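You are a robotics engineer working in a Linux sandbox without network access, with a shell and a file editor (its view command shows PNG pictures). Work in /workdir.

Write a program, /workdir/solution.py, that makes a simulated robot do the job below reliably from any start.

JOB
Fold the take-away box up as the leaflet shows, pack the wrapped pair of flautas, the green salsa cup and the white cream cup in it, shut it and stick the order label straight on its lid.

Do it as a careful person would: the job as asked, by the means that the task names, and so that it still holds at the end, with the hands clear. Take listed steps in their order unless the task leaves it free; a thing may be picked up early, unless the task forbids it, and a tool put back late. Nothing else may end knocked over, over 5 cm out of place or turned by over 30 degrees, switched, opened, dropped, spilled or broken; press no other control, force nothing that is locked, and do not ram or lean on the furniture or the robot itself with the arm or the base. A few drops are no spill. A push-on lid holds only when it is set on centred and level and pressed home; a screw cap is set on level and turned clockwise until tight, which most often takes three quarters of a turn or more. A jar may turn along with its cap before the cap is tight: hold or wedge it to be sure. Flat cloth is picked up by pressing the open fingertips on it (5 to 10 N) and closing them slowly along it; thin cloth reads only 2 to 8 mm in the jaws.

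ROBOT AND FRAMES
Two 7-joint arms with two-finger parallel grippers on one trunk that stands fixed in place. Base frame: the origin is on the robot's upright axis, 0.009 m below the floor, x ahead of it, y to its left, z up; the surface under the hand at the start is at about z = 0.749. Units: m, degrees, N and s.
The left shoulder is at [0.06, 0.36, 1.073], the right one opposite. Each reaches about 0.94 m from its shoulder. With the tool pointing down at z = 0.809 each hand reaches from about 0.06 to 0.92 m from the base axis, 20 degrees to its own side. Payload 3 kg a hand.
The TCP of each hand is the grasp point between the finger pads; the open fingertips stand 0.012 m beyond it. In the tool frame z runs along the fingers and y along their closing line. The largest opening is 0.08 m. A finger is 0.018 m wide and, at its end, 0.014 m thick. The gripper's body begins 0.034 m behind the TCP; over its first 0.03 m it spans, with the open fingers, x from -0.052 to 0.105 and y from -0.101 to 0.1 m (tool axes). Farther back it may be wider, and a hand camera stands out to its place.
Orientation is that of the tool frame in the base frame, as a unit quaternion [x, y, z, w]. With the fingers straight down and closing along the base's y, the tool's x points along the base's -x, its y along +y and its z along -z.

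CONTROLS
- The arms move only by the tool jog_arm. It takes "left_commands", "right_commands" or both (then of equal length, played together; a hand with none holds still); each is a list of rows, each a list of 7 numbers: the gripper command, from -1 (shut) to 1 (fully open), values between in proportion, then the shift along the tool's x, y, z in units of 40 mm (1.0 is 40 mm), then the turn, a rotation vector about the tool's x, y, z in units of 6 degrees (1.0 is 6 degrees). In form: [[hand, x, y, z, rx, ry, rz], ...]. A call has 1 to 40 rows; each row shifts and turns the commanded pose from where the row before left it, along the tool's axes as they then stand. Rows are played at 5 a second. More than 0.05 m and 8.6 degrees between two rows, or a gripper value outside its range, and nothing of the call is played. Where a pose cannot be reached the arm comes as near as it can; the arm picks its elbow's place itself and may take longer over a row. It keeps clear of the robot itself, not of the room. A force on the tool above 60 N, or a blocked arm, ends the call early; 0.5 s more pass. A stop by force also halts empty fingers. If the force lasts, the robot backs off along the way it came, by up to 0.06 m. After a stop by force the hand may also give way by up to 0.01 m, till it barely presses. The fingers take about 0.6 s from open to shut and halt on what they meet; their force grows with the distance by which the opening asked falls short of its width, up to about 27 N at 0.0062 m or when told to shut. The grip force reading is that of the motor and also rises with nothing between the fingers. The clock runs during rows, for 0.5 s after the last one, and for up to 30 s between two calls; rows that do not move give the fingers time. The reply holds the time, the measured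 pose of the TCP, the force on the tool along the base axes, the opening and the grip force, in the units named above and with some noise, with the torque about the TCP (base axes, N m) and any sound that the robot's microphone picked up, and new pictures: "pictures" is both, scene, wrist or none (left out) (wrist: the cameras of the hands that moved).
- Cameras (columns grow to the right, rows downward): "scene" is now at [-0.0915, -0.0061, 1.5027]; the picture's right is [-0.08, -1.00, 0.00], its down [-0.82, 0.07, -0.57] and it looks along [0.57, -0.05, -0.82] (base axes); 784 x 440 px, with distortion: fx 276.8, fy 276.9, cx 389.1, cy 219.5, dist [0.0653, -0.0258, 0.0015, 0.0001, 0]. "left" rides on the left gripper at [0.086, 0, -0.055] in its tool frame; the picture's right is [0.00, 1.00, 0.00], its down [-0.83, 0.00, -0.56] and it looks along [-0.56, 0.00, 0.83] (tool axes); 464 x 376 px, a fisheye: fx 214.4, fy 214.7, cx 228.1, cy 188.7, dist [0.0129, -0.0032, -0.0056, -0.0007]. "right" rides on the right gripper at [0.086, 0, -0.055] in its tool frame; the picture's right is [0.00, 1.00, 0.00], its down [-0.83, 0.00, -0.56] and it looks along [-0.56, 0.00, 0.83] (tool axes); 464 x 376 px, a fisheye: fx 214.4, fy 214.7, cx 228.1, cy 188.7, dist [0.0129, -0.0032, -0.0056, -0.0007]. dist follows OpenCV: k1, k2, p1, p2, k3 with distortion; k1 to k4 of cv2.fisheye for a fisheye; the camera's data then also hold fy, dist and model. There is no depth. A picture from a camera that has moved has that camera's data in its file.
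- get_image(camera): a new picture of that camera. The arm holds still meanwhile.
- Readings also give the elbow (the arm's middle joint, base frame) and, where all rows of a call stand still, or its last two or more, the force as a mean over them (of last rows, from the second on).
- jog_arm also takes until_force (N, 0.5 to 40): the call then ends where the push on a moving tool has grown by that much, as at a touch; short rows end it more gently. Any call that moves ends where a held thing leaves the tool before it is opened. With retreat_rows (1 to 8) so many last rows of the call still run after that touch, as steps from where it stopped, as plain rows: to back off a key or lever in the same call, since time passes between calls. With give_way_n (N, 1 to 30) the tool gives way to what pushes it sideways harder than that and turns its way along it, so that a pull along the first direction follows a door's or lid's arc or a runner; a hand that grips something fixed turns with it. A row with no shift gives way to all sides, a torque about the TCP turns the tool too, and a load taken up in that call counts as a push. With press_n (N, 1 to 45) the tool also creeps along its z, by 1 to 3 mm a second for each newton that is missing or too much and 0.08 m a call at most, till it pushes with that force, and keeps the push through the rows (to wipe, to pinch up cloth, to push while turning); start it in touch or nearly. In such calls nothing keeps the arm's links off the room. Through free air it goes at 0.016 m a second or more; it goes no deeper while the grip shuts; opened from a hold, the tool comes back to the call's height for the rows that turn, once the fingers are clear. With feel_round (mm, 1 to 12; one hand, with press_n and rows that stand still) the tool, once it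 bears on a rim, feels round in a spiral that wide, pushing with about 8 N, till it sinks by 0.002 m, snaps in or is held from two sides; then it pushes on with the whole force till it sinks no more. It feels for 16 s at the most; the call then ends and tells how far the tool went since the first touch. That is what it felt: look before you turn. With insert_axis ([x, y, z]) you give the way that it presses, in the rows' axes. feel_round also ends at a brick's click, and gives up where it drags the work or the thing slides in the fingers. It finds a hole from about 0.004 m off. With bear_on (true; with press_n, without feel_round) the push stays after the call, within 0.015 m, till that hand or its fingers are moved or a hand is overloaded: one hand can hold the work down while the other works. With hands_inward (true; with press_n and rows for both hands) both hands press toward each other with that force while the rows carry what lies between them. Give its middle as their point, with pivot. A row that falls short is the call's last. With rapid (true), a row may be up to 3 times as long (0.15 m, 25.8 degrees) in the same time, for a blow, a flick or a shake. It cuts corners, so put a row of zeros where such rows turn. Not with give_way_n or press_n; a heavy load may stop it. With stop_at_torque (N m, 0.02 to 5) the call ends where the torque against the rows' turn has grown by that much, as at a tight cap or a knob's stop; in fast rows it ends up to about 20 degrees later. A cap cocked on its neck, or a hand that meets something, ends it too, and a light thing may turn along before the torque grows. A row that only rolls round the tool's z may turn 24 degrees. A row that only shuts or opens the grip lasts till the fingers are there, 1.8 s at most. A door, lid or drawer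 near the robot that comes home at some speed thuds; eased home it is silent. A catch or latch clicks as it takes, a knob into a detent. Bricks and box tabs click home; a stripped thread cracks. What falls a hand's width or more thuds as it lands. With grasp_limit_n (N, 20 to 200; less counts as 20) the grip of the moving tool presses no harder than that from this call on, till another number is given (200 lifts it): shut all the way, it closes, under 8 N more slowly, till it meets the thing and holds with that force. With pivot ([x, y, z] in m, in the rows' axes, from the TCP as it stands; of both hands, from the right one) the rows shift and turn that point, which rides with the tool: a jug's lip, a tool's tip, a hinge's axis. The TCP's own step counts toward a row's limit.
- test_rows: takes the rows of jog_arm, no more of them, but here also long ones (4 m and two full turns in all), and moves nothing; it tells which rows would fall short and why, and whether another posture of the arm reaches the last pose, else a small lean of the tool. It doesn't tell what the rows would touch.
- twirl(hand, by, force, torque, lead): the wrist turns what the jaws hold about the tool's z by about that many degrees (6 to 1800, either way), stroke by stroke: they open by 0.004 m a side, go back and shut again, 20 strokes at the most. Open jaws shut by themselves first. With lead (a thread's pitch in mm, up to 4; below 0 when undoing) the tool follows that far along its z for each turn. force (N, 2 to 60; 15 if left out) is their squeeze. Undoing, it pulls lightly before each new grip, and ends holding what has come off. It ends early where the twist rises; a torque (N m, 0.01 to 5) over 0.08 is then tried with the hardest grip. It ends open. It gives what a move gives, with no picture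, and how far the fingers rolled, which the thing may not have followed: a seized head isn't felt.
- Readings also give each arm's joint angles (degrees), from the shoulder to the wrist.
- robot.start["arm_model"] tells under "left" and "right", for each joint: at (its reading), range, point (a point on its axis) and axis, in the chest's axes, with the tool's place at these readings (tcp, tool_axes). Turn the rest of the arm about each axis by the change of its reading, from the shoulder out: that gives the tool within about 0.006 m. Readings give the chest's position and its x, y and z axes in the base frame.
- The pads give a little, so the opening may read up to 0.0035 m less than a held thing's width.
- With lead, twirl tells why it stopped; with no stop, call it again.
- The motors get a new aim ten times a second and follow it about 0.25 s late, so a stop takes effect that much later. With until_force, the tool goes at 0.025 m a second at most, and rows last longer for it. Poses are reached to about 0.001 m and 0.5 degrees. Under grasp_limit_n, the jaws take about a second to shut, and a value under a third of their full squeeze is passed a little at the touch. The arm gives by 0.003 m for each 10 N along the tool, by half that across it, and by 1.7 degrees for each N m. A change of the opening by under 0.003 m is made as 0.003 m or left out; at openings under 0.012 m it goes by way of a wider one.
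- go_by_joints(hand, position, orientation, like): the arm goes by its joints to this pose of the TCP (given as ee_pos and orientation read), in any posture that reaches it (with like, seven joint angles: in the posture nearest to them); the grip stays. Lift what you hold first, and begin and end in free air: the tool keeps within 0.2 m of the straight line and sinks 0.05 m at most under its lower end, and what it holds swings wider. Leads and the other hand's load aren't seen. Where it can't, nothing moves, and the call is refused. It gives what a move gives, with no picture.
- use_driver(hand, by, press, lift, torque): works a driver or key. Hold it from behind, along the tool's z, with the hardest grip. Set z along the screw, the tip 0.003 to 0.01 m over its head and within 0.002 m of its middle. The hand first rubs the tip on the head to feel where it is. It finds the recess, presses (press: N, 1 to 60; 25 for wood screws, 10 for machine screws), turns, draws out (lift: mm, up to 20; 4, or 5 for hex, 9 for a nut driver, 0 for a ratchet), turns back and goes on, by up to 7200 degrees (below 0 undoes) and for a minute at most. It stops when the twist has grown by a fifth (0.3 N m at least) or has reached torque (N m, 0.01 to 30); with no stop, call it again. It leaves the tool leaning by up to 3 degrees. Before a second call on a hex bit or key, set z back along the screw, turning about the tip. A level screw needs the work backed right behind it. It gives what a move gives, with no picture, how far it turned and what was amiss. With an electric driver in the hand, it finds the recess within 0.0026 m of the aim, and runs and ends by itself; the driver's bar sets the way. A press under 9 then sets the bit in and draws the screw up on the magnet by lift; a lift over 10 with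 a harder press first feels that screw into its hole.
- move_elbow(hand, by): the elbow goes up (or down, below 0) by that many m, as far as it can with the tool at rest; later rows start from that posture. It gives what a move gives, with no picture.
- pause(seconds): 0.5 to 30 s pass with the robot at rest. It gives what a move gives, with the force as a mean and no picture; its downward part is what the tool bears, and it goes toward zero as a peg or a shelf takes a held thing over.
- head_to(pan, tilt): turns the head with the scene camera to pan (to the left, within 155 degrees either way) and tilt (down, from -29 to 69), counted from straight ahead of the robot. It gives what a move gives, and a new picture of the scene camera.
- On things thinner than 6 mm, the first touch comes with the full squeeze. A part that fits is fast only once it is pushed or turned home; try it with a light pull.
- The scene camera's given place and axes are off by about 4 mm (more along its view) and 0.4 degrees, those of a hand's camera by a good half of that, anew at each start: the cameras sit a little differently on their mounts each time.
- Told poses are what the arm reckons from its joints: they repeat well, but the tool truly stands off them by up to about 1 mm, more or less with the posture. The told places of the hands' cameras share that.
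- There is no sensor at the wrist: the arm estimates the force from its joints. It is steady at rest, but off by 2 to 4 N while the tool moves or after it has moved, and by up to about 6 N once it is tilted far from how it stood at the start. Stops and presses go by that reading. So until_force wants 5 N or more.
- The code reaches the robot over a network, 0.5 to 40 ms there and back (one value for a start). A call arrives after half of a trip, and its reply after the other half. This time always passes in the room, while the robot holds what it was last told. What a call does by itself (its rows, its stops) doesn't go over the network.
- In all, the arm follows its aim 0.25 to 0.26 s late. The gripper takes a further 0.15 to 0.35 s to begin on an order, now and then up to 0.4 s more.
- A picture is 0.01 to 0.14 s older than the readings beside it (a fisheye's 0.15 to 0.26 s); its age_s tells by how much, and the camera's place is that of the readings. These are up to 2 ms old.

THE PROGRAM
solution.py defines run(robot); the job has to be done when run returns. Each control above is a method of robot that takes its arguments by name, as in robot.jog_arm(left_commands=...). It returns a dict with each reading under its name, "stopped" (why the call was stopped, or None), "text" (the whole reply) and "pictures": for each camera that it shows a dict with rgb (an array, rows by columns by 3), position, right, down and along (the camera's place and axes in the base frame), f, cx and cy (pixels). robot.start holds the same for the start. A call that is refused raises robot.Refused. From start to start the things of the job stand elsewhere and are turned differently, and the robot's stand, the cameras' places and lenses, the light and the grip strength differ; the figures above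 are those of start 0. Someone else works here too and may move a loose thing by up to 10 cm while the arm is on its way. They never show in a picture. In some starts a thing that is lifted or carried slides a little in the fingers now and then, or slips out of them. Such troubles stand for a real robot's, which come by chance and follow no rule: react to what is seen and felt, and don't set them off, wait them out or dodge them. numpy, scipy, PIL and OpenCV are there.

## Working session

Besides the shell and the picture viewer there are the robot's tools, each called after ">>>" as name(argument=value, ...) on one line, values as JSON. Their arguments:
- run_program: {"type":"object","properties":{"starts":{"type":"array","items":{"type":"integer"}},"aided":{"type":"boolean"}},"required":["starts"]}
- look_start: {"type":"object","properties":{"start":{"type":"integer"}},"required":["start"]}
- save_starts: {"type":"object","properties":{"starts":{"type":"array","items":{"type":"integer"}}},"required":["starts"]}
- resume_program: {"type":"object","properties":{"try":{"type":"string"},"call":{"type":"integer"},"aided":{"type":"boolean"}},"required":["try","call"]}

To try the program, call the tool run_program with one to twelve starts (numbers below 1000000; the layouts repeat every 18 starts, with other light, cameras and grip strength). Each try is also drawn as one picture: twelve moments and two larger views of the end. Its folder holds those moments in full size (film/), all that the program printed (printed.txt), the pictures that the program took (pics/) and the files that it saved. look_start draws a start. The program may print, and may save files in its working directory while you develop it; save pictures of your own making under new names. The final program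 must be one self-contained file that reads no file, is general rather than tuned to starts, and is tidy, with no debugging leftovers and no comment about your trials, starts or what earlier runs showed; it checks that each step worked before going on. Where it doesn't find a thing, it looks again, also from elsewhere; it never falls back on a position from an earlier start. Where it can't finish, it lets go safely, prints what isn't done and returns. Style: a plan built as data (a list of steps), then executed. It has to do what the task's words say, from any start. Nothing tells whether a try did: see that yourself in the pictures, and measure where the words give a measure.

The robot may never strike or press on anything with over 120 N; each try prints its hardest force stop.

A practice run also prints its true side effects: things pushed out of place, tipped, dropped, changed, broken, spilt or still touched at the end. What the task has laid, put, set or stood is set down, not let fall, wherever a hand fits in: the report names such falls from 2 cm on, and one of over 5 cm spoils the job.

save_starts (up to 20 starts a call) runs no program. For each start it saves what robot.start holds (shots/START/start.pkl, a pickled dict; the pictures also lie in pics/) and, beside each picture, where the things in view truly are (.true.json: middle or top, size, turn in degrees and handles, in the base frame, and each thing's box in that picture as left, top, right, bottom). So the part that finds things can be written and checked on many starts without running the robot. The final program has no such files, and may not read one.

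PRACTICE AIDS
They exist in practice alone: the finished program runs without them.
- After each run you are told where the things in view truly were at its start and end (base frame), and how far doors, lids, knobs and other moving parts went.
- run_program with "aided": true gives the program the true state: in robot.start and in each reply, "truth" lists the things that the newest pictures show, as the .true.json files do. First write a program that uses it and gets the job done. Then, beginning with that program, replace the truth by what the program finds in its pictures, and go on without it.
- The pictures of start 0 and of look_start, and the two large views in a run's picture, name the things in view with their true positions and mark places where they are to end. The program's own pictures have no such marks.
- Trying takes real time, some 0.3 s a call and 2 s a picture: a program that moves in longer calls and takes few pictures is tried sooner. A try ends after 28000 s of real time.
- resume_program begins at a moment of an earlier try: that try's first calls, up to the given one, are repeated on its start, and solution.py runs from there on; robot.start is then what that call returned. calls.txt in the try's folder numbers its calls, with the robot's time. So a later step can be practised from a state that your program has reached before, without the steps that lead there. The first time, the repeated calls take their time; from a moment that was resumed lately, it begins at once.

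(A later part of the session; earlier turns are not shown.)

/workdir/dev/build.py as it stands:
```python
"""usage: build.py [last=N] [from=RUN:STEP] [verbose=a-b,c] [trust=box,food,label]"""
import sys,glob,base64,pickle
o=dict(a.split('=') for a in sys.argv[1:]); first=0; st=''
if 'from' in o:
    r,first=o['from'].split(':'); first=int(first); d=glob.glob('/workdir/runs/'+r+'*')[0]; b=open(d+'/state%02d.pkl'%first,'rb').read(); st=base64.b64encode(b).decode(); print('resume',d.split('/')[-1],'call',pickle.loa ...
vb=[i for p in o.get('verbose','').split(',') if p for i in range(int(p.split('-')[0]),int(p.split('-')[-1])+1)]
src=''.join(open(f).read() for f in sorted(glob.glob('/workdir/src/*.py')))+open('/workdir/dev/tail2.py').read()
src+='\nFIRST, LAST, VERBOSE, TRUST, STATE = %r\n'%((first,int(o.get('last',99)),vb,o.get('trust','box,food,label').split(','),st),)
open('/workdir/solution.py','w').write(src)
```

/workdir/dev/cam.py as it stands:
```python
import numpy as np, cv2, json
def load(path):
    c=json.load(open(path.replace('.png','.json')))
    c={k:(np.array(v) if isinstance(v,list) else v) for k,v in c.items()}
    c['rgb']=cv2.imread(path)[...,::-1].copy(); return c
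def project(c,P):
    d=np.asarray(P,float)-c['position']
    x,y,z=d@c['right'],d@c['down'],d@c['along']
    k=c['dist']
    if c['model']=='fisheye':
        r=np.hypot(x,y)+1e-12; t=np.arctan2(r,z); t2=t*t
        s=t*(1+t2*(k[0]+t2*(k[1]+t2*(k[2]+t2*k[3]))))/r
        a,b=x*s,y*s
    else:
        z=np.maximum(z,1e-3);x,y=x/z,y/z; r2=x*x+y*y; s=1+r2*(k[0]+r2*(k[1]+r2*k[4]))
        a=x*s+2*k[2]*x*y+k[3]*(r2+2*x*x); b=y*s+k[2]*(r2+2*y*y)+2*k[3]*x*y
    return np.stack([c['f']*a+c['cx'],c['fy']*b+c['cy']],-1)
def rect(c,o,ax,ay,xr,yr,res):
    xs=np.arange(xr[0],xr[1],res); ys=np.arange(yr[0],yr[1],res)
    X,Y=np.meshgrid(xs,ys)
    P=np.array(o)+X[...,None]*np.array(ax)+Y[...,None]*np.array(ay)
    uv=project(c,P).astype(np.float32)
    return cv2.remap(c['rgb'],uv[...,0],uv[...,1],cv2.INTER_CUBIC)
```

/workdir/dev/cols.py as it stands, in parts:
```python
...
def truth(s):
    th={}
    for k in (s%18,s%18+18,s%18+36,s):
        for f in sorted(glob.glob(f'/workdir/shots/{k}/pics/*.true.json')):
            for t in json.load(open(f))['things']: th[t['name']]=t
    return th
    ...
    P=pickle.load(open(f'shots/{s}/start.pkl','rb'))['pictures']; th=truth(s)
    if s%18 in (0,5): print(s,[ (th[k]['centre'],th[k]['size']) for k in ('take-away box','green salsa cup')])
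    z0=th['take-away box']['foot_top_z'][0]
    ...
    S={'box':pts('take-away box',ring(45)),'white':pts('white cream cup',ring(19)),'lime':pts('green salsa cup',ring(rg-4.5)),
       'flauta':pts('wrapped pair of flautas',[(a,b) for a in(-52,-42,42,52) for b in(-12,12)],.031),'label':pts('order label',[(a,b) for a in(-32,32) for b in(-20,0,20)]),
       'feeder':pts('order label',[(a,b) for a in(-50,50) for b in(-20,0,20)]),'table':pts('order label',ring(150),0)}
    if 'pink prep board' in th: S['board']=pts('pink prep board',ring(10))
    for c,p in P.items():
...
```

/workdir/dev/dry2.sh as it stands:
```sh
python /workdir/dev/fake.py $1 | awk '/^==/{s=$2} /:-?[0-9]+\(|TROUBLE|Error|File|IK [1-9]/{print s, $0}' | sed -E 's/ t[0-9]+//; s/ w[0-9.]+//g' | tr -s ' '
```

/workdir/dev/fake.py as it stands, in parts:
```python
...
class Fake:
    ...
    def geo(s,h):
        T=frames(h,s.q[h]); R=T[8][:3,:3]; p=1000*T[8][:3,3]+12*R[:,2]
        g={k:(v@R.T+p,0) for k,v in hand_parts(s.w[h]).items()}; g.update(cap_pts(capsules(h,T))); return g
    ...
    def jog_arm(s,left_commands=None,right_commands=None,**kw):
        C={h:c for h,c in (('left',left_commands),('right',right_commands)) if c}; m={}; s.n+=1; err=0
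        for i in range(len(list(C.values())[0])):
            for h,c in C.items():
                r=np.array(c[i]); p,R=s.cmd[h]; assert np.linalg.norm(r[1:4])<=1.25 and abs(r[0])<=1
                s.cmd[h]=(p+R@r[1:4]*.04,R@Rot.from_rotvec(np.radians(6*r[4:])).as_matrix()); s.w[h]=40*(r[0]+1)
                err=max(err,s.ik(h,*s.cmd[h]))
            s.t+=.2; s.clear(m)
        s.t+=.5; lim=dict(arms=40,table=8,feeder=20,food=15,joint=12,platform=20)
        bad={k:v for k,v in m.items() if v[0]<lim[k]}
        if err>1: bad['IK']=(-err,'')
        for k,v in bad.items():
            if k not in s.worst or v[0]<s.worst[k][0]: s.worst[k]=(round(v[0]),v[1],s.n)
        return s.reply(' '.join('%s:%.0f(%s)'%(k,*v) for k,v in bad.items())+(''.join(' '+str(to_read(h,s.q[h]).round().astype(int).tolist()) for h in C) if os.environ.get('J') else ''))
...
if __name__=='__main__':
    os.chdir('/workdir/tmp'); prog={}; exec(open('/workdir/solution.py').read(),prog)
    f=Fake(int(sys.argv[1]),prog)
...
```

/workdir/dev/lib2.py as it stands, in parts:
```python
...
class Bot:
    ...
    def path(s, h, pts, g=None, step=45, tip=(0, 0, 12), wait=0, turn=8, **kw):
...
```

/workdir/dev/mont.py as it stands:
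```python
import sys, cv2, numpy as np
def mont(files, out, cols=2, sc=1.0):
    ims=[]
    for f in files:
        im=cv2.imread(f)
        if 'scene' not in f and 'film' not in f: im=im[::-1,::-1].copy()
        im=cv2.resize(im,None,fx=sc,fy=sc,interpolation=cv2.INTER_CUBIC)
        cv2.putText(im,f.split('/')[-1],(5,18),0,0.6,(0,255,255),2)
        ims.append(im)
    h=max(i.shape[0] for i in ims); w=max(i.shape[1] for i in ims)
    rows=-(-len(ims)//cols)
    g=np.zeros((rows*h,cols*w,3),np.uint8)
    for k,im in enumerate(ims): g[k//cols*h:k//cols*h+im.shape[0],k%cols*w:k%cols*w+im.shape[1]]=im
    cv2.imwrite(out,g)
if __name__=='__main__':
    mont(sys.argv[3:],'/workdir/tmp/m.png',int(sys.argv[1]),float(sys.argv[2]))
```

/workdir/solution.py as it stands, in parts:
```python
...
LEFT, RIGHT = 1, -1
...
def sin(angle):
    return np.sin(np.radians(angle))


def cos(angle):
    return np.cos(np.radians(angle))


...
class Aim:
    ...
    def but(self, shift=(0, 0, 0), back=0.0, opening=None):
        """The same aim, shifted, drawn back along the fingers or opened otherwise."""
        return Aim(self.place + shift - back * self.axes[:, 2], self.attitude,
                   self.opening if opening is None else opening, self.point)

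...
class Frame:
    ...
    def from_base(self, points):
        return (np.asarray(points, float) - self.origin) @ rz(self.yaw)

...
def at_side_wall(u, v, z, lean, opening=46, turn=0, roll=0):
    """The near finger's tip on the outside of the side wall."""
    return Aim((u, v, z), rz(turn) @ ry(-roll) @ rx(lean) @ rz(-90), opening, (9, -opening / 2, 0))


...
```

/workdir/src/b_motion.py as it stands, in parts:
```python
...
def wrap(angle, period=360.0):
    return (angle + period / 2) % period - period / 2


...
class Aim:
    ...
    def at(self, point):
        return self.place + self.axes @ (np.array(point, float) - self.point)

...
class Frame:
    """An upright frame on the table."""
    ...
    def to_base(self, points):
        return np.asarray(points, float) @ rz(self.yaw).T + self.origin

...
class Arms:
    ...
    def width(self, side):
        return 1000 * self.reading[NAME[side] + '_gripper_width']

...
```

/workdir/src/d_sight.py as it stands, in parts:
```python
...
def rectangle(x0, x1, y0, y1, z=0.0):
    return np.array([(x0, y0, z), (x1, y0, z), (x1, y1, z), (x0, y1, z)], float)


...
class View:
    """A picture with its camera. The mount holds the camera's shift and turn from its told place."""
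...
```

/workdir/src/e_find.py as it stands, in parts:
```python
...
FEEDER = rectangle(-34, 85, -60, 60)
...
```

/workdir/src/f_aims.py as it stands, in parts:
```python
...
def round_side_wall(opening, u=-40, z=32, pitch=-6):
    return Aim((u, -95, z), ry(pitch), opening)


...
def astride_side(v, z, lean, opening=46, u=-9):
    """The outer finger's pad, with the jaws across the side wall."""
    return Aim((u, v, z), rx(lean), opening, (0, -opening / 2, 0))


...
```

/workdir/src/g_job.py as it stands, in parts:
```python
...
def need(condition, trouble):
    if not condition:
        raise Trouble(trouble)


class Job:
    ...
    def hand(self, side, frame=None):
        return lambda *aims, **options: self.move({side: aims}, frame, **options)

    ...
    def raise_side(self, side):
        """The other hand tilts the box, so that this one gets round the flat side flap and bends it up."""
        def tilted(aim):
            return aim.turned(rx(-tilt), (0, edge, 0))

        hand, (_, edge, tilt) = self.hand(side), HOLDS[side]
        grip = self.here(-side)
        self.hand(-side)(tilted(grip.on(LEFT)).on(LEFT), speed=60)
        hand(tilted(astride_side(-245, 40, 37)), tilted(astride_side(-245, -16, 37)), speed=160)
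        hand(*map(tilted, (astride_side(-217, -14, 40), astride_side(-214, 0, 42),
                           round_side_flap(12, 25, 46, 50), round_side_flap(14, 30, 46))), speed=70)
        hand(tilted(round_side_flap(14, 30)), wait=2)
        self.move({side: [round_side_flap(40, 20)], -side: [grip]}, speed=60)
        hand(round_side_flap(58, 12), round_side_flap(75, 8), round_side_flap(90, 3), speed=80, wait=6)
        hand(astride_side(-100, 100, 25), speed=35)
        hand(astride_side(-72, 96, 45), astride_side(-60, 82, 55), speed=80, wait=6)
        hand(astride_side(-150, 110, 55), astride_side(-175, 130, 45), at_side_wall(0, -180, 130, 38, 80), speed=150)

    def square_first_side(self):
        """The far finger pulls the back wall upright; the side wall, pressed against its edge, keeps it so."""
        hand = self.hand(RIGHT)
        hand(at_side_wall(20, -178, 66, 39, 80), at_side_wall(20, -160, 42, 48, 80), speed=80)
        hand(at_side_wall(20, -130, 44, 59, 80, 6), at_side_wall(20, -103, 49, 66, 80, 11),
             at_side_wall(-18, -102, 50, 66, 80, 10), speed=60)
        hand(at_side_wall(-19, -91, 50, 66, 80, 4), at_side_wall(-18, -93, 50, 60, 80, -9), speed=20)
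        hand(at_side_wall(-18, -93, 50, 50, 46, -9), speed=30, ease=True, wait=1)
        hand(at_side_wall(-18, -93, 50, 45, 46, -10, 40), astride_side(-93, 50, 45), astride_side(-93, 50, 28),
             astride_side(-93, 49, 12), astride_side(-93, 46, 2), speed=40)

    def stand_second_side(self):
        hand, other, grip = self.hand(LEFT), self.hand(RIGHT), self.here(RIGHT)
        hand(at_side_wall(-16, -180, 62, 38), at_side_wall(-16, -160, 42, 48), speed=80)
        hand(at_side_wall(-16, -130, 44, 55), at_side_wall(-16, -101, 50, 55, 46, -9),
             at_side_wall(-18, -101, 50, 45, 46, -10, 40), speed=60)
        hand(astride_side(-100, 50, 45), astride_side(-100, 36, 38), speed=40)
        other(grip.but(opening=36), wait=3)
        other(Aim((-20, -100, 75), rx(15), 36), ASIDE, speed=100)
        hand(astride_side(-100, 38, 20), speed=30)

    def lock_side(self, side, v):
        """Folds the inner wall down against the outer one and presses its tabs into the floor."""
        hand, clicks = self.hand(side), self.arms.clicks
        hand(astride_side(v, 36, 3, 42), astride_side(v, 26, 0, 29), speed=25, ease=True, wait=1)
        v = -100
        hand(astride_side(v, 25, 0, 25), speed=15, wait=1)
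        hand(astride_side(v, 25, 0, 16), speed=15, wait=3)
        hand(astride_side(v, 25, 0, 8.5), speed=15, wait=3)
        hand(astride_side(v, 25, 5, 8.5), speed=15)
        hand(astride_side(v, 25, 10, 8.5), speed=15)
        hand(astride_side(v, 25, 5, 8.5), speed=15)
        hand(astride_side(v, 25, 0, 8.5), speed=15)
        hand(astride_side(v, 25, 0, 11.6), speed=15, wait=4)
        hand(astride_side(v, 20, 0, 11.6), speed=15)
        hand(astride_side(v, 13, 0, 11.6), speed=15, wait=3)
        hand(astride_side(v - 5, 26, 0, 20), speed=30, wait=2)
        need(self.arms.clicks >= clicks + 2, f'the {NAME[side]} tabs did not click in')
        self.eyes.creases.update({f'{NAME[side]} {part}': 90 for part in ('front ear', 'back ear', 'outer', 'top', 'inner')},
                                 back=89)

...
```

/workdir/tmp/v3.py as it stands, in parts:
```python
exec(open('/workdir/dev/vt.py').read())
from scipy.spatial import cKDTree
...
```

```bash
cd /workdir
python - <<'E'
s=open('src/g_job.py').read()
old=s[s.index("        hand, clicks = self.hand(side), self.arms.clicks"):s.index("        need(self.arms.clicks >= clicks + 2")]
new='''        hand, clicks = self.hand(side), self.arms.clicks
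        hand(astride_side(v, 36, 3, 42), astride_side(v, 27, 0, 29), astride_side(-100, 25, 0, 29), speed=25, ease=True, wait=1)
        for _ in range(3):
            hand(astride_side(-100, 25, 0, 16), speed=15, wait=2)
            hand(astride_side(-100, 25, 0, 8), speed=15, wait=3)
            if self.arms.width(side) > 11.5:
                hand(astride_side(-100, 26, 10, 8), astride_side(-100, 28, 0, 8), speed=15, wait=2)
            if self.arms.width(side) < 11.5:
                hand(round_side_wall(12.5, -9, 25, 0), wait=4)
                hand(round_side_wall(12.5, -9, 11, 0), speed=15, wait=3)
            hand(astride_side(-104, 25, 0, 24), speed=30, wait=2)
            if self.arms.clicks >= clicks + 2:
                break
'''
s=s.replace(old,new)
open('src/g_job.py','w').write(s)
s=open('dev/fake.py').read()
s=s.replace("lim=dict(arms=40,table=8,feeder=20,food=15,joint=12,platform=20)","lim=dict(arms=13,table=-7,feeder=12,food=8,joint=4,platform=10)")
open('dev/fake.py','w').write(s)
E
cat > dev/dryall.sh <<'E'
# per layout: worst warning of each kind per step
mkdir -p /workdir/tmp/d; cd /workdir
for n in ${@:-$(seq 0 17)}; do echo $n; done | xargs -P2 -I{} sh -c 'mkdir -p tmp/d/{}; WD=/workdir/tmp/d/{} python dev/fake.py {} > tmp/d/{}.txt 2>&1'
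python - $@ <<'P'
import re,sys
for n in sys.argv[1:] or range(18):
    w={};s=0;x=''
    for l in open(f'/workdir/tmp/d/{n}.txt'):
        if l.startswith('=='): s=int(l.split()[1]); what=l
        if 'TROUBLE' in l or 'Error' in l: x+=l
        for k,v,p in re.findall(r'(\w+):(-?\d+)\(([^)]*)\)',l):
            if k=='food' and 'pack' in what or k=='feeder' and 'take the label' in what and p[1]=='f': continue
            if (s,k) not in w or int(v)<w[s,k][0]: w[s,k]=(int(v),p)
    print(n,'|',' '.join('%d:%s%d(%s)'%(*k,*v) for k,v in w.items()),x)
P
E
chmod +x dev/dryall.sh; sed -i "s#os.chdir('/workdir/tmp')#os.chdir(os.environ.get('WD','/workdir/tmp'))#" dev/fake.py; python dev/build.py; time dev/dryall.sh
```

```text
0 | 2:platform7(lfB) 5:joint2(r4) 5:IK-4() 6:feeder3(rbody) 7:feeder-3(rw7) 11:arms-33(body/w5) 12:arms-69(fore/fore) 12:joint2(l5) 12:IK-51() 13:arms-8(fore/elb) 14:arms-11(fore/elb) 15:arms-2(fore/elb) 15:feeder1(rcam) 16:arms-1(fore/elb) 26:arms7(body/w5) 28:feeder-20(rw7) 
1 | 3:IK-53() 6:feeder4(rbody) 7:feeder6(rw7) 11:arms-6(body/w5) 12:joint2(l5) 12:IK-27() 13:joint4(l2) 15:feeder2(rcam) 25:IK-6() 28:feeder-21(rw7) 
2 | 1:IK-31() 1:feeder1(rcam) 3:IK-431() 3:table-51(lbody) 3:joint2(l4) 4:table-24(lbody) 4:joint2(l4) 4:IK-513() 5:table-15(lbody) 5:joint2(l4) 6:table-15(lbody) 6:joint2(l4) 6:IK-557() 7:table-15(lbody) 7:feeder-11(rw7) 7:joint2(l4) 8:table-15(lbody) 8:joint2(l4) 9:table-15(lbody) 9:joint2(l4) 9:IK-561() 9:food5(lbody) 11:arms-1(body/w5) 12:joint2(l5) 12:IK-11() 13:joint3(l2) 15:feeder0(rcam) 17:food1(lcam) 25:IK-26() 26:IK-515() 26:arms0(body/body) 26:table-61(lbody) 26:joint2(l4) 26:food0(lfA) 27:table-12(lbody) 27:food1(lfA) 27:joint2(l4) 28:table-57(lbody) 28:food0(lfA) 28:joint2(l4) 28:IK-511() 29:table-68(lbody) 29:joint2(l4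) 29:IK-399() 
3 | 3:joint2(l1) 7:feeder-2(rw7) 12:joint2(l5) 12:IK-9() 15:feeder8(rcam) 20:joint2(l4) 20:IK-28() 
4 | 3:joint2(l1) 3:IK-21() 4:joint4(l2) 6:joint4(l2) 6:feeder4(rbody) 7:feeder0(rw7) 15:feeder0(rcam) 28:feeder6(rw7) 
5 | 6:feeder1(rbody) 7:feeder-9(rw7) 11:arms12(body/w5) 12:joint2(l5) 12:IK-36() 15:feeder1(rcam) 17:joint3(r4) 24:joint4(r4) 28:feeder-22(rw7) 
6 | 2:platform6(lbody) 6:feeder8(rbody) 12:joint2(l5) 12:IK-21() 21:joint2(l4) 27:joint2(r4) 28:joint2(r2) 28:feeder-22(rw7) 
7 | 1:IK-345() 1:table-58(lbody) 1:joint2(l4) 2:table-48(lbody) 2:food0(lbody) 2:joint2(l4) 2:IK-534() 2:arms-28(w7/body) 3:joint2(l4) 3:IK-584() 3:table-49(lbody) 3:food2(lbody) 4:joint2(l4) 4:IK-543() 4:table-10(lbody) 5:joint2(l4) 6:joint2(l4) 6:IK-555() 7:joint2(l4) 8:joint2(l4) 9:joint2(l4) 9:IK-558() 12:joint2(l5) 12:IK-26() 25:IK-4() 28:feeder-20(rw7) 
8 | 6:feeder10(rbody) 7:feeder11(rw7) 12:joint2(l5) 12:IK-21() 15:feeder10(rcam) 28:feeder-20(rw7) 
9 | 7:feeder-6(rw7) 12:joint2(l5) 12:IK-2() 15:feeder5(rcam) 28:feeder-3(rw7) 
10 | 1:feeder1(rcam) 3:IK-6() 7:feeder-3(rw7) 12:joint2(l5) 12:IK-33() 15:feeder1(rcam) 17:food5(lcam) 28:feeder-2(rw7) 
11 | 3:joint2(l1) 3:IK-46() 6:joint4(l2) 12:joint2(l5) 12:IK-5() 
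12 | 1:feeder0(rcam) 1:table-54(lbody) 1:joint2(l4) 1:IK-408() 2:table-18(lbody) 2:food1(lbody) 2:joint2(l4) 2:IK-806() 3:food1(lbody) 3:joint2(l4) 3:IK-765() 3:table-25(lbody) 4:food3(lbody) 4:joint2(l4) 4:IK-553() 5:joint2(l4) 6:joint2(l4) 6:IK-553() 7:joint2(l4) 7:feeder0(rw7) 8:joint2(l4) 9:joint2(l4) 9:IK-552() 15:feeder7(rcam) 
13 | 3:joint2(l1) 7:feeder2(rw7) 7:joint2(r5) 28:table-7(rbody) 
14 | 7:feeder-3(rw7) 12:joint2(l5) 12:IK-8() 15:feeder11(rcam) 
15 | 3:IK-35() 5:feeder4(rblock) 6:feeder2(rbody) 7:feeder-12(rw7) 11:arms3(body/w5) 12:joint2(l5) 12:IK-45() 15:feeder0(rcam) 28:table-8(rbody) 28:feeder11(rw7) 
16 | 7:feeder11(rw7) 11:arms7(body/w5) 12:joint2(l5) 12:IK-41() 15:feeder10(rcam) 28:feeder-19(rw7) 
17 | 3:IK-552() 3:table-40(lbody) 3:joint2(l4) 4:joint2(l4) 4:IK-556() 4:table-9(lbody) 5:joint2(l4) 6:joint2(l4) 6:IK-560() 7:joint2(l4) 7:feeder-1(rw7) 8:joint2(l4) 9:joint2(l4) 9:IK-563() 9:food2(lbody) 11:arms9(body/w5) 12:joint2(l5) 12:IK-30() 
real	2m13.081s
user	4m14.987s
sys	0m1.834s
```

```bash
cd /workdir && cat > tmp/lay.py <<'E'
exec(open('/workdir/dev/vt.py').read())
names=set()
for s in range(18):
    T=truth(s); S=pickle.load(open(f'/workdir/tmp/d/{s}/state01.pkl','rb'))[1][0]
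    g=lambda n,dy=90:'(%4.0f %4.0f %3.0f)'%(*1000*np.array(T[n]['centre'][:2]),wrap(T[n]['yaw']+dy))
    oth=' '.join('%s(%.0f %.0f)'%(n.split()[-1][:5],*1000*np.array(t['centre'][:2])) for n,t in T.items() if not any(k in n for k in ('box','cup','flautas','label','board')))
    print('%2d box%s label%s board%s edge(%3.0f %4.0f %4.1f) work(%3.0f %4.0f)'%(s,g('take-away box'),g('order label'),g('pink prep board'),*S['at_edge'],*S['at_work'][:2]),oth)
E
python tmp/lay.py; cat dev/cols.py | head -12
```

```text
 0 box( 387  -82  10) label( 407 -470   5) board( 428  272   9) edge(320 -107 -2.0) work(415 -107) cloth(624 428)
 1 box( 500 -256  28) label( 431 -565  -8) board( 516  171  -1) edge(442 -195 -2.5) work(450 -195) 
 2 box( 484 -249 -30) label( 526 -589  22) board( 506  132 154) edge(433 -226 -4.0) work(450 -226) 
 3 box( 405   -4 -22) label( 510 -446  43) board( 370  330 175) edge(351  -40  6.5) work(446  -40) cloth(578 501)
 4 box( 425  -15  14) label( 485 -372   1) board( 504  377   8) edge(413   -4 -4.5) work(450   -4) cloth(730 521)
 5 box( 393 -104 -31) label( 417 -530  13) board( 423  220  98) edge(345 -165  2.5) work(440 -165) cloth(602 394)
 6 box( 438 -119  45) label( 381 -426 -15) board( 402  373  65) edge(337  -43 -4.0) work(432  -43) cloth(652 457)
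 7 box( 571 -103 -58) label( 439 -562 -25) board( 521  217  92) edge(471 -160 -6.5) work(476 -160) cloth(804 313)
 8 box( 448 -156  51) label( 404 -467   3) board( 521  288  -1) edge(392  -75 -5.5) work(450  -75) cloth(722 422)
 9 box( 531   13  34) label( 500 -428  31) board( 501  353 -163) edge(423  -35  2.5) work(450  -35) cloth(671 527)
10 box( 503 -110 -31) label( 492 -474 -36) board( 518  251  -4) edge(454 -107 -0.5) work(459 -107) 
11 box( 479   10 -48) label( 518 -478  32) board( 438  366 -10) edge(427  -40  1.5) work(450  -40) 
12 box( 587  -30 -29) label( 573 -389  18) board( 565  363  16) edge(496   -9  3.5) work(501   -9) 
13 box( 533  114 -44) label( 533 -370  27) board( 480  468  68) edge(456   32  1.0) work(461   32) 
14 box( 506   -2  -6) label( 583 -401  15) board( 447  317  12) edge(435  -43  4.5) work(450  -43) cloth(669 491)
15 box( 488 -171  28) label( 495 -491 -12) board( 643  209 175) edge(441 -146 -6.0) work(450 -146) 
16 box( 429 -102  -6) label( 426 -557  18) board( 458  258  78) edge(404 -146 -1.0) work(450 -146) cloth(695 370)
17 box( 583 -175   6) label( 576 -539 -12) board( 543  204 -11) edge(462 -166  1.0) work(467 -166) 
import sys; sys.path.insert(0,'dev')
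from cam import *
import pickle,glob,collections
def truth(s):
    th={}
    for k in (s%18,s%18+18,s%18+36,s):
        for f in sorted(glob.glob(f'/workdir/shots/{k}/pics/*.true.json')):
            for t in json.load(open(f))['things']: th[t['name']]=t
    return th
if __name__=='__main__':
  D=collections.defaultdict(list)
  for s in range(54):
```

```bash
cd /workdir && cat dev/jl.py dev/gik.py dev/kin.py; python - <<'E'
import pickle,numpy as np
s=pickle.load(open('/workdir/shots/0/start.pkl','rb'))
for h in ('left','right'): print(h,s['arm_model'][h]['range'])
E
for r in 064 066; do python - $r <<'E'
import sys,glob,numpy as np,re
for l in open(glob.glob('/workdir/runs/%s*/joints.txt'%sys.argv[1])[0]):
    a=re.findall(r'\[[^]]*\]',l); p=np.array(eval(a[0]))-[450,-43,740]; q=np.array(eval(a[2]))
    if abs(p[2]-25)>8: print(l.split()[0],p.round().astype(int),q.round().astype(int))
E
done
```

```text
import sys,glob,re
d=sorted(glob.glob('/workdir/runs/%s*'%sys.argv[1]))[-1]
J=[l for l in open(d+'/joints.txt')]; i=0
for l in open(d+'/log.txt'):
    if l[0]!='t': continue
    for m in re.finditer(r'([LR]) (\[[^]]*\])',l):
        if len(sys.argv)<3 or m[1]==sys.argv[2]: print(l.split()[0],m[1],re.sub(r'\.\d?| +',' ',m[2]).replace('  ',' '),[round(x) for x in eval(J[i][J[i].rfind('['):])])
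        i+=1
"""Analytic Franka IK over q7; gives the posture with the widest joint margin."""
import sys; sys.path.insert(0,'/workdir/dev')
import numpy as np, pickle
from kin import *
_s=pickle.load(open('/workdir/shots/0/start.pkl','rb'))
LIM={h:np.sort(np.stack([to_q(h,np.array(_s['arm_model'][h]['range'])[:,k]) for k in (0,1)]),0) for h in BASE}
def solve(h,p,R,q):
    for it in range(40):
        T=frames(h,q); e=np.r_[p-T[8][:3,3],.3*Rot.from_matrix(R@T[8][:3,:3].T).as_rotvec()]
        J=np.array([np.r_[np.cross(T[i][:3,2],T[8][:3,3]-T[i][:3,3]),.3*T[i][:3,2]] for i in range(1,8)]).T
        Ji=J.T@np.linalg.inv(J@J.T+1e-5*np.eye(6)); dq=Ji@e; dq*=min(1,.4/(np.abs(dq).max()+1e-9))
        lo,hi=LIM[h]; m=min((q-lo).min(),(hi-q).min()); g=np.exp(-(q-lo-m)/.1)-np.exp(-(hi-q-m)/.1)
        q=q+dq+(np.eye(7)-Ji@J)@g*(.15 if 8<it<34 and m<.4 else 0)
    return q,np.linalg.norm(e)
def best(h,aim):
    p,R=aim.at((0,0,-12))/1000,aim.axes; out=(-99,None)
    for j5 in (0,80,-80):
        for j7 in (-110,20):
            q,e=solve(h,p,R,to_q(h,[10,10,5,145,j5,35,j7]))
            q[[0,2,4,6]]=(q[[0,2,4,6]]+np.pi)%(2*np.pi)-np.pi
            m=np.degrees(np.minimum(q-LIM[h][0],LIM[h][1]-q)).min()
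            if e<1e-3 and m>out[0]: out=(m,to_read(h,q).round())
    return out
import numpy as np, pickle, cv2
from scipy.spatial.transform import Rotation as Rot
from scipy.spatial import ConvexHull
# Franka modified DH
DH=[(0,.333,0),(0,0,-90),(0,.316,90),(.0825,0,90),(-.0825,.384,-90),(0,0,90),(.088,0,90)]
BASE={'left':np.array([.06,.36,.74]),'right':np.array([.06,-.36,.74])}
SG={'left':np.array([-1,1,-1,-1,-1,-1,-1]),'right':np.array([1,1,1,-1,1,-1,1])}
OFF=np.array([0,0,0,0,0,180,45.])
def to_q(h,read): return np.radians(SG[h]*np.array(read)+OFF)
def to_read(h,q): return (np.degrees(q)-OFF)*SG[h]
def frames(h,q):
    T=np.eye(4); T[:3,3]=BASE[h]; out=[T]
    for (a,d,al),t in zip(DH,q):
        ca,sa=np.cos(np.radians(al)),np.sin(np.radians(al)); c,s=np.cos(t),np.sin(t)
        T=T@np.array([[c,-s,0,a],[s*ca,c*ca,-sa,-d*sa],[s*sa,c*sa,ca,d*ca],[0,0,0,1]]); out.append(T)
    E=np.eye(4); E[:3,:3]=Rot.from_euler('z',135,degrees=True).as_matrix(); E[2,3]=.207
    out.append(T@E); return out
if __name__=='__main__':
  np.set_printoptions(precision=4,suppress=True)
  for i in (0,3):
    s=pickle.load(open(f'/workdir/shots/{i}/start.pkl','rb'))
    for h in BASE:
        T=frames(h,to_q(h,s['arm_model'][h]['at']))
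        print(h,T[-1][:3,3],s[h+'_ee_pos'],Rot.from_matrix(T[-1][:3,:3]).as_quat(),T[4][:3,3],s[h+'_elbow'],s['arm_model'][h]['range'][6])
  for h,r in (('left',[3.2, 36.9, 24.7, 125.3, 51.1, 18.2, -122.3]),('right',[79.6, 29.8, -24.3, 140.4, 44.8, 16.8, 20.5])):
        T=frames(h,to_q(h,r)); print(T[-1][:3,3],Rot.from_matrix(T[-1][:3,:3]).as_quat())
left [[-164.0, 164.0], [-99.0, 99.0], [-164.0, 164.0], [6.0, 174.0], [-164.0, 164.0], [-33.0, 179.0], [-209.0, 119.0]]
right [[-164.0, 164.0], [-99.0, 99.0], [-164.0, 164.0], [6.0, 174.0], [-164.0, 164.0], [-33.0, 179.0], [-209.0, 119.0]]
1 [ 77 223 259] [ 17  -4   4 132   0  52 -69]
-1 [  76 -157  260] [ 20  -5  -1 134   0  51 -72]
1 [137 182 169] [  14   16    9  122   -4   42 -145]
-1 [ 137 -117  170] [  17   14    4  124   -2   42 -148]
1 [209 165 129] [ 25  30  -4 106   3  44 -76]
-1 [ 176 -115  130] [ 29  24  -9 116   6  40 -68]
1 [209 166   6] [ 24  44  -2 103   3  33 -77]
-1 [ 175 -115    7] [ 27  39  -7 114  10  28 -70]
1 [209 165   0] [ 24  45  -2 103   3  32 -77]
-1 [ 175 -115    0] [ 27  40  -7 113  10  28 -70]
1 [209 165   0] [ 24  45  -2 103   3  32 -77]
-1 [ 175 -115    0] [ 27  40  -7 113  10  27 -70]
1 [203 156   0] [ 24  45  -2 103   2  32 -76]
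-1 [ 174 -106    0] [ 28  40  -7 113  10  27 -69]
1 [109 141   0] [ 31  36  -3 122   5  23 -62]
-1 [ 130 -120    0] [ 26  35  -4 123   7  22 -78]
1 [111 149 110] [ 31  21  -4 125   2  34 -61]
-1 [ 132 -128  110] [ 26  20  -6 127   3  33 -77]
-1 [ 77 -29  17] [ 37  49 -12  91  22  78   9]
-1 [ 78 -29   8] [ 37  50 -12  91  23  78   9]
1 [-103   72   -2] [ 64  27 -17 147 -30   2  -6]
1 [-59  76 140] [135  27 -80 150 -29  20   2]
1 [-52  77 128] [130  29 -76 149 -29  18   3]
1 [-52  77 128] [130  29 -76 149 -29  18   3]
-1 [ 153 -223  168] [ 26  37 -21  88  12  94  -4]
1 [-95  73 168] [121  -3 -69 144 -24  43 -15]
1 [-60  76 162] [110  14 -65 135  13  51 -50]
1 [ 57  84 107] [ 50  59 -34  71  38 116 -79]
1 [-99  73 156] [148  18 -91 148   0  34 -28]
1 [-83  73  40] [ 86  25 -34 140  17  29 -47]
1 [-63  76  40] [ 83  26 -33 138  16  29 -53]
-1 [ -40 -214  169] [ 32 -18 -24 164  34  33 -20]
1 [-62  77  40] [ 83  26 -33 138  15  29 -53]
1 [-63  78  38] [  34   21   13  141   94   14 -137]
1 [-62  78  39] [  34   21   12  141   93   14 -136]
-1 [ -89 -142   84] [ 38   0 -15 162  88  31  31]
-1 [  66 -174   40] [ 33  25 -22 136  79  44  33]
-1 [ -43 -214  169] [ 29 -18 -21 164  35  33 -20]
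1 [-63  90  69] [  29   14   11  146  102   27 -149]
-1 [ -10 -215   92] [ 35   4 -23 154  61  30 -44]
-1 [  -6 -149  139] [ 34   0 -21 153  71  41 -47]
-1 [  -6 -164  126] [ 33   2 -22 152  71  42 -50]
-1 [  -7 -160   73] [ 34  12 -19 150  80  39 -58]
1 [-62  78  39] [  34   21   13  141   95   14 -138]
-1 [ -6 -91  98] [ 56   8 -24 149  15  22  19]
-1 [-10 -77 108] [ 43   7 -11 148  65  24 -29]
-1 [ -7 -48 102] [ 37  14 -15 146  98  52 -64]
-1 [  38 -185  123] [ 30   7 -22 145  67  45  42]
-1 [  59 -163   34] [ 25  28 -19 135  86  56  23]
-1 [ 22 -97  40] [ 21  33 -14 132  86  74  15]
-1 [  20 -105   41] [ 24  26 -12 142 104  61  15]
-1 [   3 -104   42] [ 28  21 -11 145 105  49  19]
-1 [-10 -71  49] [ 44  18  -9 146  13  16  23]
1 [-62  78  39] [  34   21   13  141   93   14 -136]
1 [-62 160 120] [  28   -1    7  156   70   23 -119]
1 [-88 143  85] [ 11   6  26 155  96  25  35]
1 [ 68 174  39] [  6  27  16 133  72  27  42]
1 [-40 217 169] [  2 -12  22 159  55  34 -22]
1 [ -8 217  82] [  1   9  24 151  58  19 -30]
1 [ -4 149 125] [ -1   6  29 147  76  30 -42]
1 [ -4 164 114] [ -2   8  28 148  77  31 -45]
1 [ -5 163  73] [ -1  16  28 145  81  26 -52]
1 [-4 96 99] [ 33  13   5 140   4  24  35]
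1 [ -8  80 110] [ 11  13  29 143  55  16 -14]
1 [ -8  48 102] [ -6  23  40 138 100  33 -65]
1 [ 41 188 124] [-10  10  30 143  68  34  49]
1 [  7 167  35] [-14  28  34 140  87  31  21]
1 [  3 113  59] [ 20  20  12 147 163  43 -50]
1 [-8 83 51] [ 25  22  11 137  95  26 -56]
-1 [ -40 -214  170] [  8 -16   2 162  43  38 -26]
1 [-8 79 46] [ 37  22   6 137  64  14 -20]
1 [-12  96  85] [ 67  17 -25 140  16  26  27]
1 [-40 217 169] [ 54 -14 -32 161  38  26 -10]
```

```bash
cd /workdir && python - <<'E'
s=open('src/g_job.py').read()
old=s[s.index("        hand(astride_side(-150, 110, 55), astride_side(-175"):s.index("        hand(at_side_wall(20, -178, 66, 39, 80)")]
new='''        hand(astride_side(-150, 110, 55), astride_side(-180, 120, 45), speed=150)

    def square_first_side(self):
        """The far finger pulls the back wall upright; the side wall, pressed against its edge, keeps it so."""
        hand = self.hand(RIGHT)
        hand(at_side_wall(0, -180, 130, 38, 80), speed=150)
'''
s=s.replace(old,new)
old=s[s.index("        hand(at_side_wall(-16, -180, 62, 38)"):s.index("        other(grip.but(opening=36), wait=3)")]
new='''        hand(astride_side(-180, 62, 45), speed=80)
        hand(astride_side(-135, 52, 45), astride_side(-100, 50, 45), astride_side(-100, 37, 38), speed=40)
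'''
s=s.replace(old,new)
open('src/g_job.py','w').write(s)
E
python dev/build.py
cat > tmp/swept.py <<'E'
import sys; sys.path.insert(0,'/workdir/dev')
from fake import *
os.chdir('/workdir/tmp'); prog={}; exec(open('/workdir/solution.py').read(),prog)
f=Fake(14,prog); rec={}; jobs=[]
J=prog['Job']; i0=J.__init__
def init(s,r): i0(s,r); jobs.append(s)
J.__init__=init
lg=prog['log']; cur=[0]
def log(*a):
    if str(a[0]).startswith('=='): cur[0]=int(a[0].split()[1])
prog['log']=log
def clear(m):
    B=jobs[0].eyes.box
    for h in f.q:
        for k,(p,r) in f.geo(h).items():
            if r:
                a=np.arange(8)*np.pi/4; d=np.vstack([[0,0,-1]]+[np.stack([np.cos(a)*np.sin(e),np.sin(a)*np.sin(e),-np.cos(e)+0*a],1) for e in (.5,1.,1.57)]); p=(p[:,None]+r*d).reshape(-1,3)
            q=B.from_base(p); q=q[q[:,2]<100]; rec.setdefault(cur[0],[]).append(np.unique(np.round(q/[6,6,3]),axis=0)*[6,6,3])
f.clear=clear; prog['run'](f)
rec={k:np.unique(np.vstack(v),axis=0) for k,v in rec.items()}; pickle.dump(rec,open('/workdir/tmp/swept.pkl','wb'))
for k,q in rec.items():
    o=[]
    for nm,sg,zs in (('R',-1,(75,88)),('L',1,(12,45))):
        for z in zs:
            p=q[(q[:,2]<z)&(sg*q[:,1]>170)]
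            if len(p): m=(sg*p[:,1]).max(); e=p[sg*p[:,1]>max(m-50,170)]; o.append('%s<%d: v%.0f u%.0f..%.0f'%(nm,z,m,e[:,0].min(),e[:,0].max()))
    print(k,prog['PLAN'][k][0],'|',' | '.join(o))
E
python tmp/swept.py
```

```text
0 survey the table | 
1 slide the flat box to the table edge | R<75: v258 u84..150 | R<88: v264 u84..150
2 take the front wall | R<88: v192 u126..162
3 bend the back and front walls up | 
4 hold the front wall | L<45: v192 u-78..-48
5 fold the right ears | R<75: v264 u-126..168 | R<88: v276 u-126..168 | L<45: v192 u-78..-48
6 raise the right side | R<75: v288 u-30..18 | R<88: v306 u-30..18 | L<45: v192 u-78..-48
7 square the right side | R<75: v282 u-42..168 | R<88: v312 u-30..150 | L<45: v192 u-78..-48
8 lock the right side | R<75: v198 u-30..12 | R<88: v198 u-30..12 | L<45: v192 u-78..-48
9 change hands | R<75: v192 u-30..0 | R<88: v198 u-30..12 | L<45: v192 u-78..-48
10 fold the left ears | R<75: v192 u-30..0 | R<88: v198 u-30..12 | L<45: v228 u-108..126
11 raise the left side | R<75: v216 u-30..12 | R<88: v222 u-36..18
12 stand the left side | R<75: v192 u-30..0 | R<88: v204 u-36..12 | L<45: v270 u-30..12
13 lock the left side | 
14 let go | 
15 fold the right wing | R<75: v306 u-36..102 | R<88: v318 u-48..102
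16 let go | 
17 fold the left wing | R<88: v198 u-66..-30 | L<45: v282 u-0..102
18 fold the tuck flap | R<88: v198 u-66..-30
19 let go | R<88: v198 u-66..-30
20 pack the flautas | L<45: v390 u0..108
21 pack the salsa cup | L<45: v432 u-66..-0
22 pack the cream cup | L<45: v366 u-48..0
24 hold the box | R<88: v198 u-66..-30
25 raise the lid | R<88: v198 u-66..-30
26 shut the lid | R<88: v198 u-66..-30
27 take the label | R<75: v570 u96..162 | R<88: v576 u90..162
28 lay the label | R<75: v378 u-66..-24 | R<88: v402 u-84..-6
29 press the label | 
```

```bash
cd /workdir && cat > tmp/spot.py <<'E'
exec(open('/workdir/dev/vt.py').read())
rec=pickle.load(open('/workdir/tmp/swept.pkl','rb'))
def foot(ks,z,sg):
    q=np.vstack([rec[k] for k in ks]); q=q[(q[:,2]<z)&(sg*q[:,1]>150)]; q[:,2]=0; return np.unique(q,axis=0)
def dist(P,F,rect):
    q=F.from_base(P)[:,:2]; c=rect.mean(0)[:2]; h=rect.max(0)[:2]-c; d=np.abs(q-c)-h
    return (np.linalg.norm(np.maximum(d,0),axis=1)+np.minimum(d.max(1),0)).min()
R1=foot((5,6,7,8),85,-1); print(cv2.convexHull(np.int32(R1[:,:2]))[:,0].tolist())
flap=np.array([(u,231,0) for u in range(-56,57,8)]+[(s*60,v,0) for s in (-1,1) for v in range(150,230,10)],float)
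for s in range(18):
    T=truth(s); S=pickle.load(open(f'/workdir/tmp/d/{s}/state01.pkl','rb'))[1][0]
    fr=lambda n:Frame(*1000*np.array(T[n]['centre'][:2]),0,T[n]['yaw']+90)
    L,B=fr('order label'),fr('pink prep board'); sz=500*np.array(T['pink prep board']['size']); BR=rectangle(-sz[1],sz[1],-sz[0],sz[0])
    e=S['at_edge']; o=[]
    for xs,yaws in (([S['at_work'][0]],[0]),(np.arange(e[0],max(e[0]+40,520),10),[0]),([S['at_work'][0]],range(-12,13,3))):
        best=max((min(dist(F.to_base(R1),L,FEEDER),dist(F.to_base(flap),B,BR)),x,y,a) for x in xs for y in e[1]+np.arange(-80,81,4) for a in yaws for F in [Frame(x,y,0,a)])
        o.append('%3.0f at(%3.0f %4.0f %3d)'%best)
    print('%2d edge(%3.0f %4.0f)'%(s,*e[:2]),' | '.join(o),sz[:2]*2)
E
python tmp/spot.py
```

```text
[[174, -156], [-186, -156], [-192, -174], [-192, -204], [-186, -210], [-24, -300], [48, -306], [96, -306], [114, -300], [162, -252], [168, -234], [174, -198]]
 0 edge(320 -107)  17 at(415  -79   0) |  29 at(520  -75   0) |  24 at(415  -83  12) [182. 213.]
 1 edge(442 -195)  25 at(450 -175   0) |  30 at(512 -183   0) |  28 at(450 -183   9) [179. 199.]
 2 edge(433 -226)   3 at(450 -202   0) |  10 at(433 -202   0) |  15 at(450 -198  12) [181. 216.]
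 3 edge(351  -40)  20 at(446  -16   0) |  48 at(351  -40   0) |  26 at(446  -32  12) [173. 208.]
 4 edge(413   -4)  25 at(450   20   0) |  28 at(513   24   0) |  31 at(450   20   6) [169. 198.]
 5 edge(345 -165)  14 at(440 -133   0) |  23 at(515 -129   0) |  21 at(440 -133   9) [172. 197.]
 6 edge(337  -43)  44 at(432  -23   0) |  59 at(517  -31   0) |  50 at(432  -35  12) [162. 191.]
 7 edge(471 -160)  38 at(476 -160   0) |  46 at(511 -168   0) |  52 at(476 -176  12) [179. 204.]
 8 edge(392  -75)  36 at(450  -63   0) |  38 at(462  -63   0) |  37 at(450  -67   3) [164. 212.]
 9 edge(423  -35)  19 at(450   -7   0) |  26 at(513   -7   0) |  27 at(450  -19  12) [166. 205.]
10 edge(454 -107)  19 at(459  -79   0) |  22 at(474  -83   0) |  21 at(459  -87   9) [161. 208.]
11 edge(427  -40)  57 at(450  -20   0) |  62 at(427  -20   0) |  66 at(450  -24 -12) [165. 209.]
12 edge(496   -9)  16 at(501    7   0) |  17 at(506    7   0) |  20 at(501   -1  12) [169. 197.]
13 edge(456   32)  47 at(461   68   0) |  48 at(456   68   0) |  58 at(461   68  12) [170. 192.]
14 edge(435  -43)  15 at(450  -27   0) |  16 at(445  -27   0) |  26 at(450  -31 -12) [162. 203.]
15 edge(441 -146)  27 at(450  -78   0) |  36 at(441  -78   0) |  62 at(450  -66  12) [184. 198.]
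16 edge(404 -146)  42 at(450 -126   0) |  47 at(404 -118   0) |  49 at(450 -126  12) [173. 189.]
17 edge(462 -166)  25 at(467 -142   0) |  25 at(462 -142   0) |  36 at(467 -150  12) [182. 192.]
```

```bash
cd /workdir && cat >> dev/vt.py <<'E'
def load_look(f):
    d=pickle.load(open(f,'rb'))
    def mk(c,v): x=object.__new__(c); vars(x).update(v); return x
    hands={n:mk(Aim,v) for n,v in d['hands'].items()}
    d['views']=[View(c,p,d['mounts'][c].copy(),hands) for c,p in d['pics'].items()]
    d['box']=d['box'] and mk(Frame,d['box']); d['file']=f; return d
E
python dev/mont.py 4 0.85 runs/064_start14/pics/0{03_left,04_right,08_left,09_right,28_left,29_right,49_right,71_right}.png
```

```text
(no output)
```

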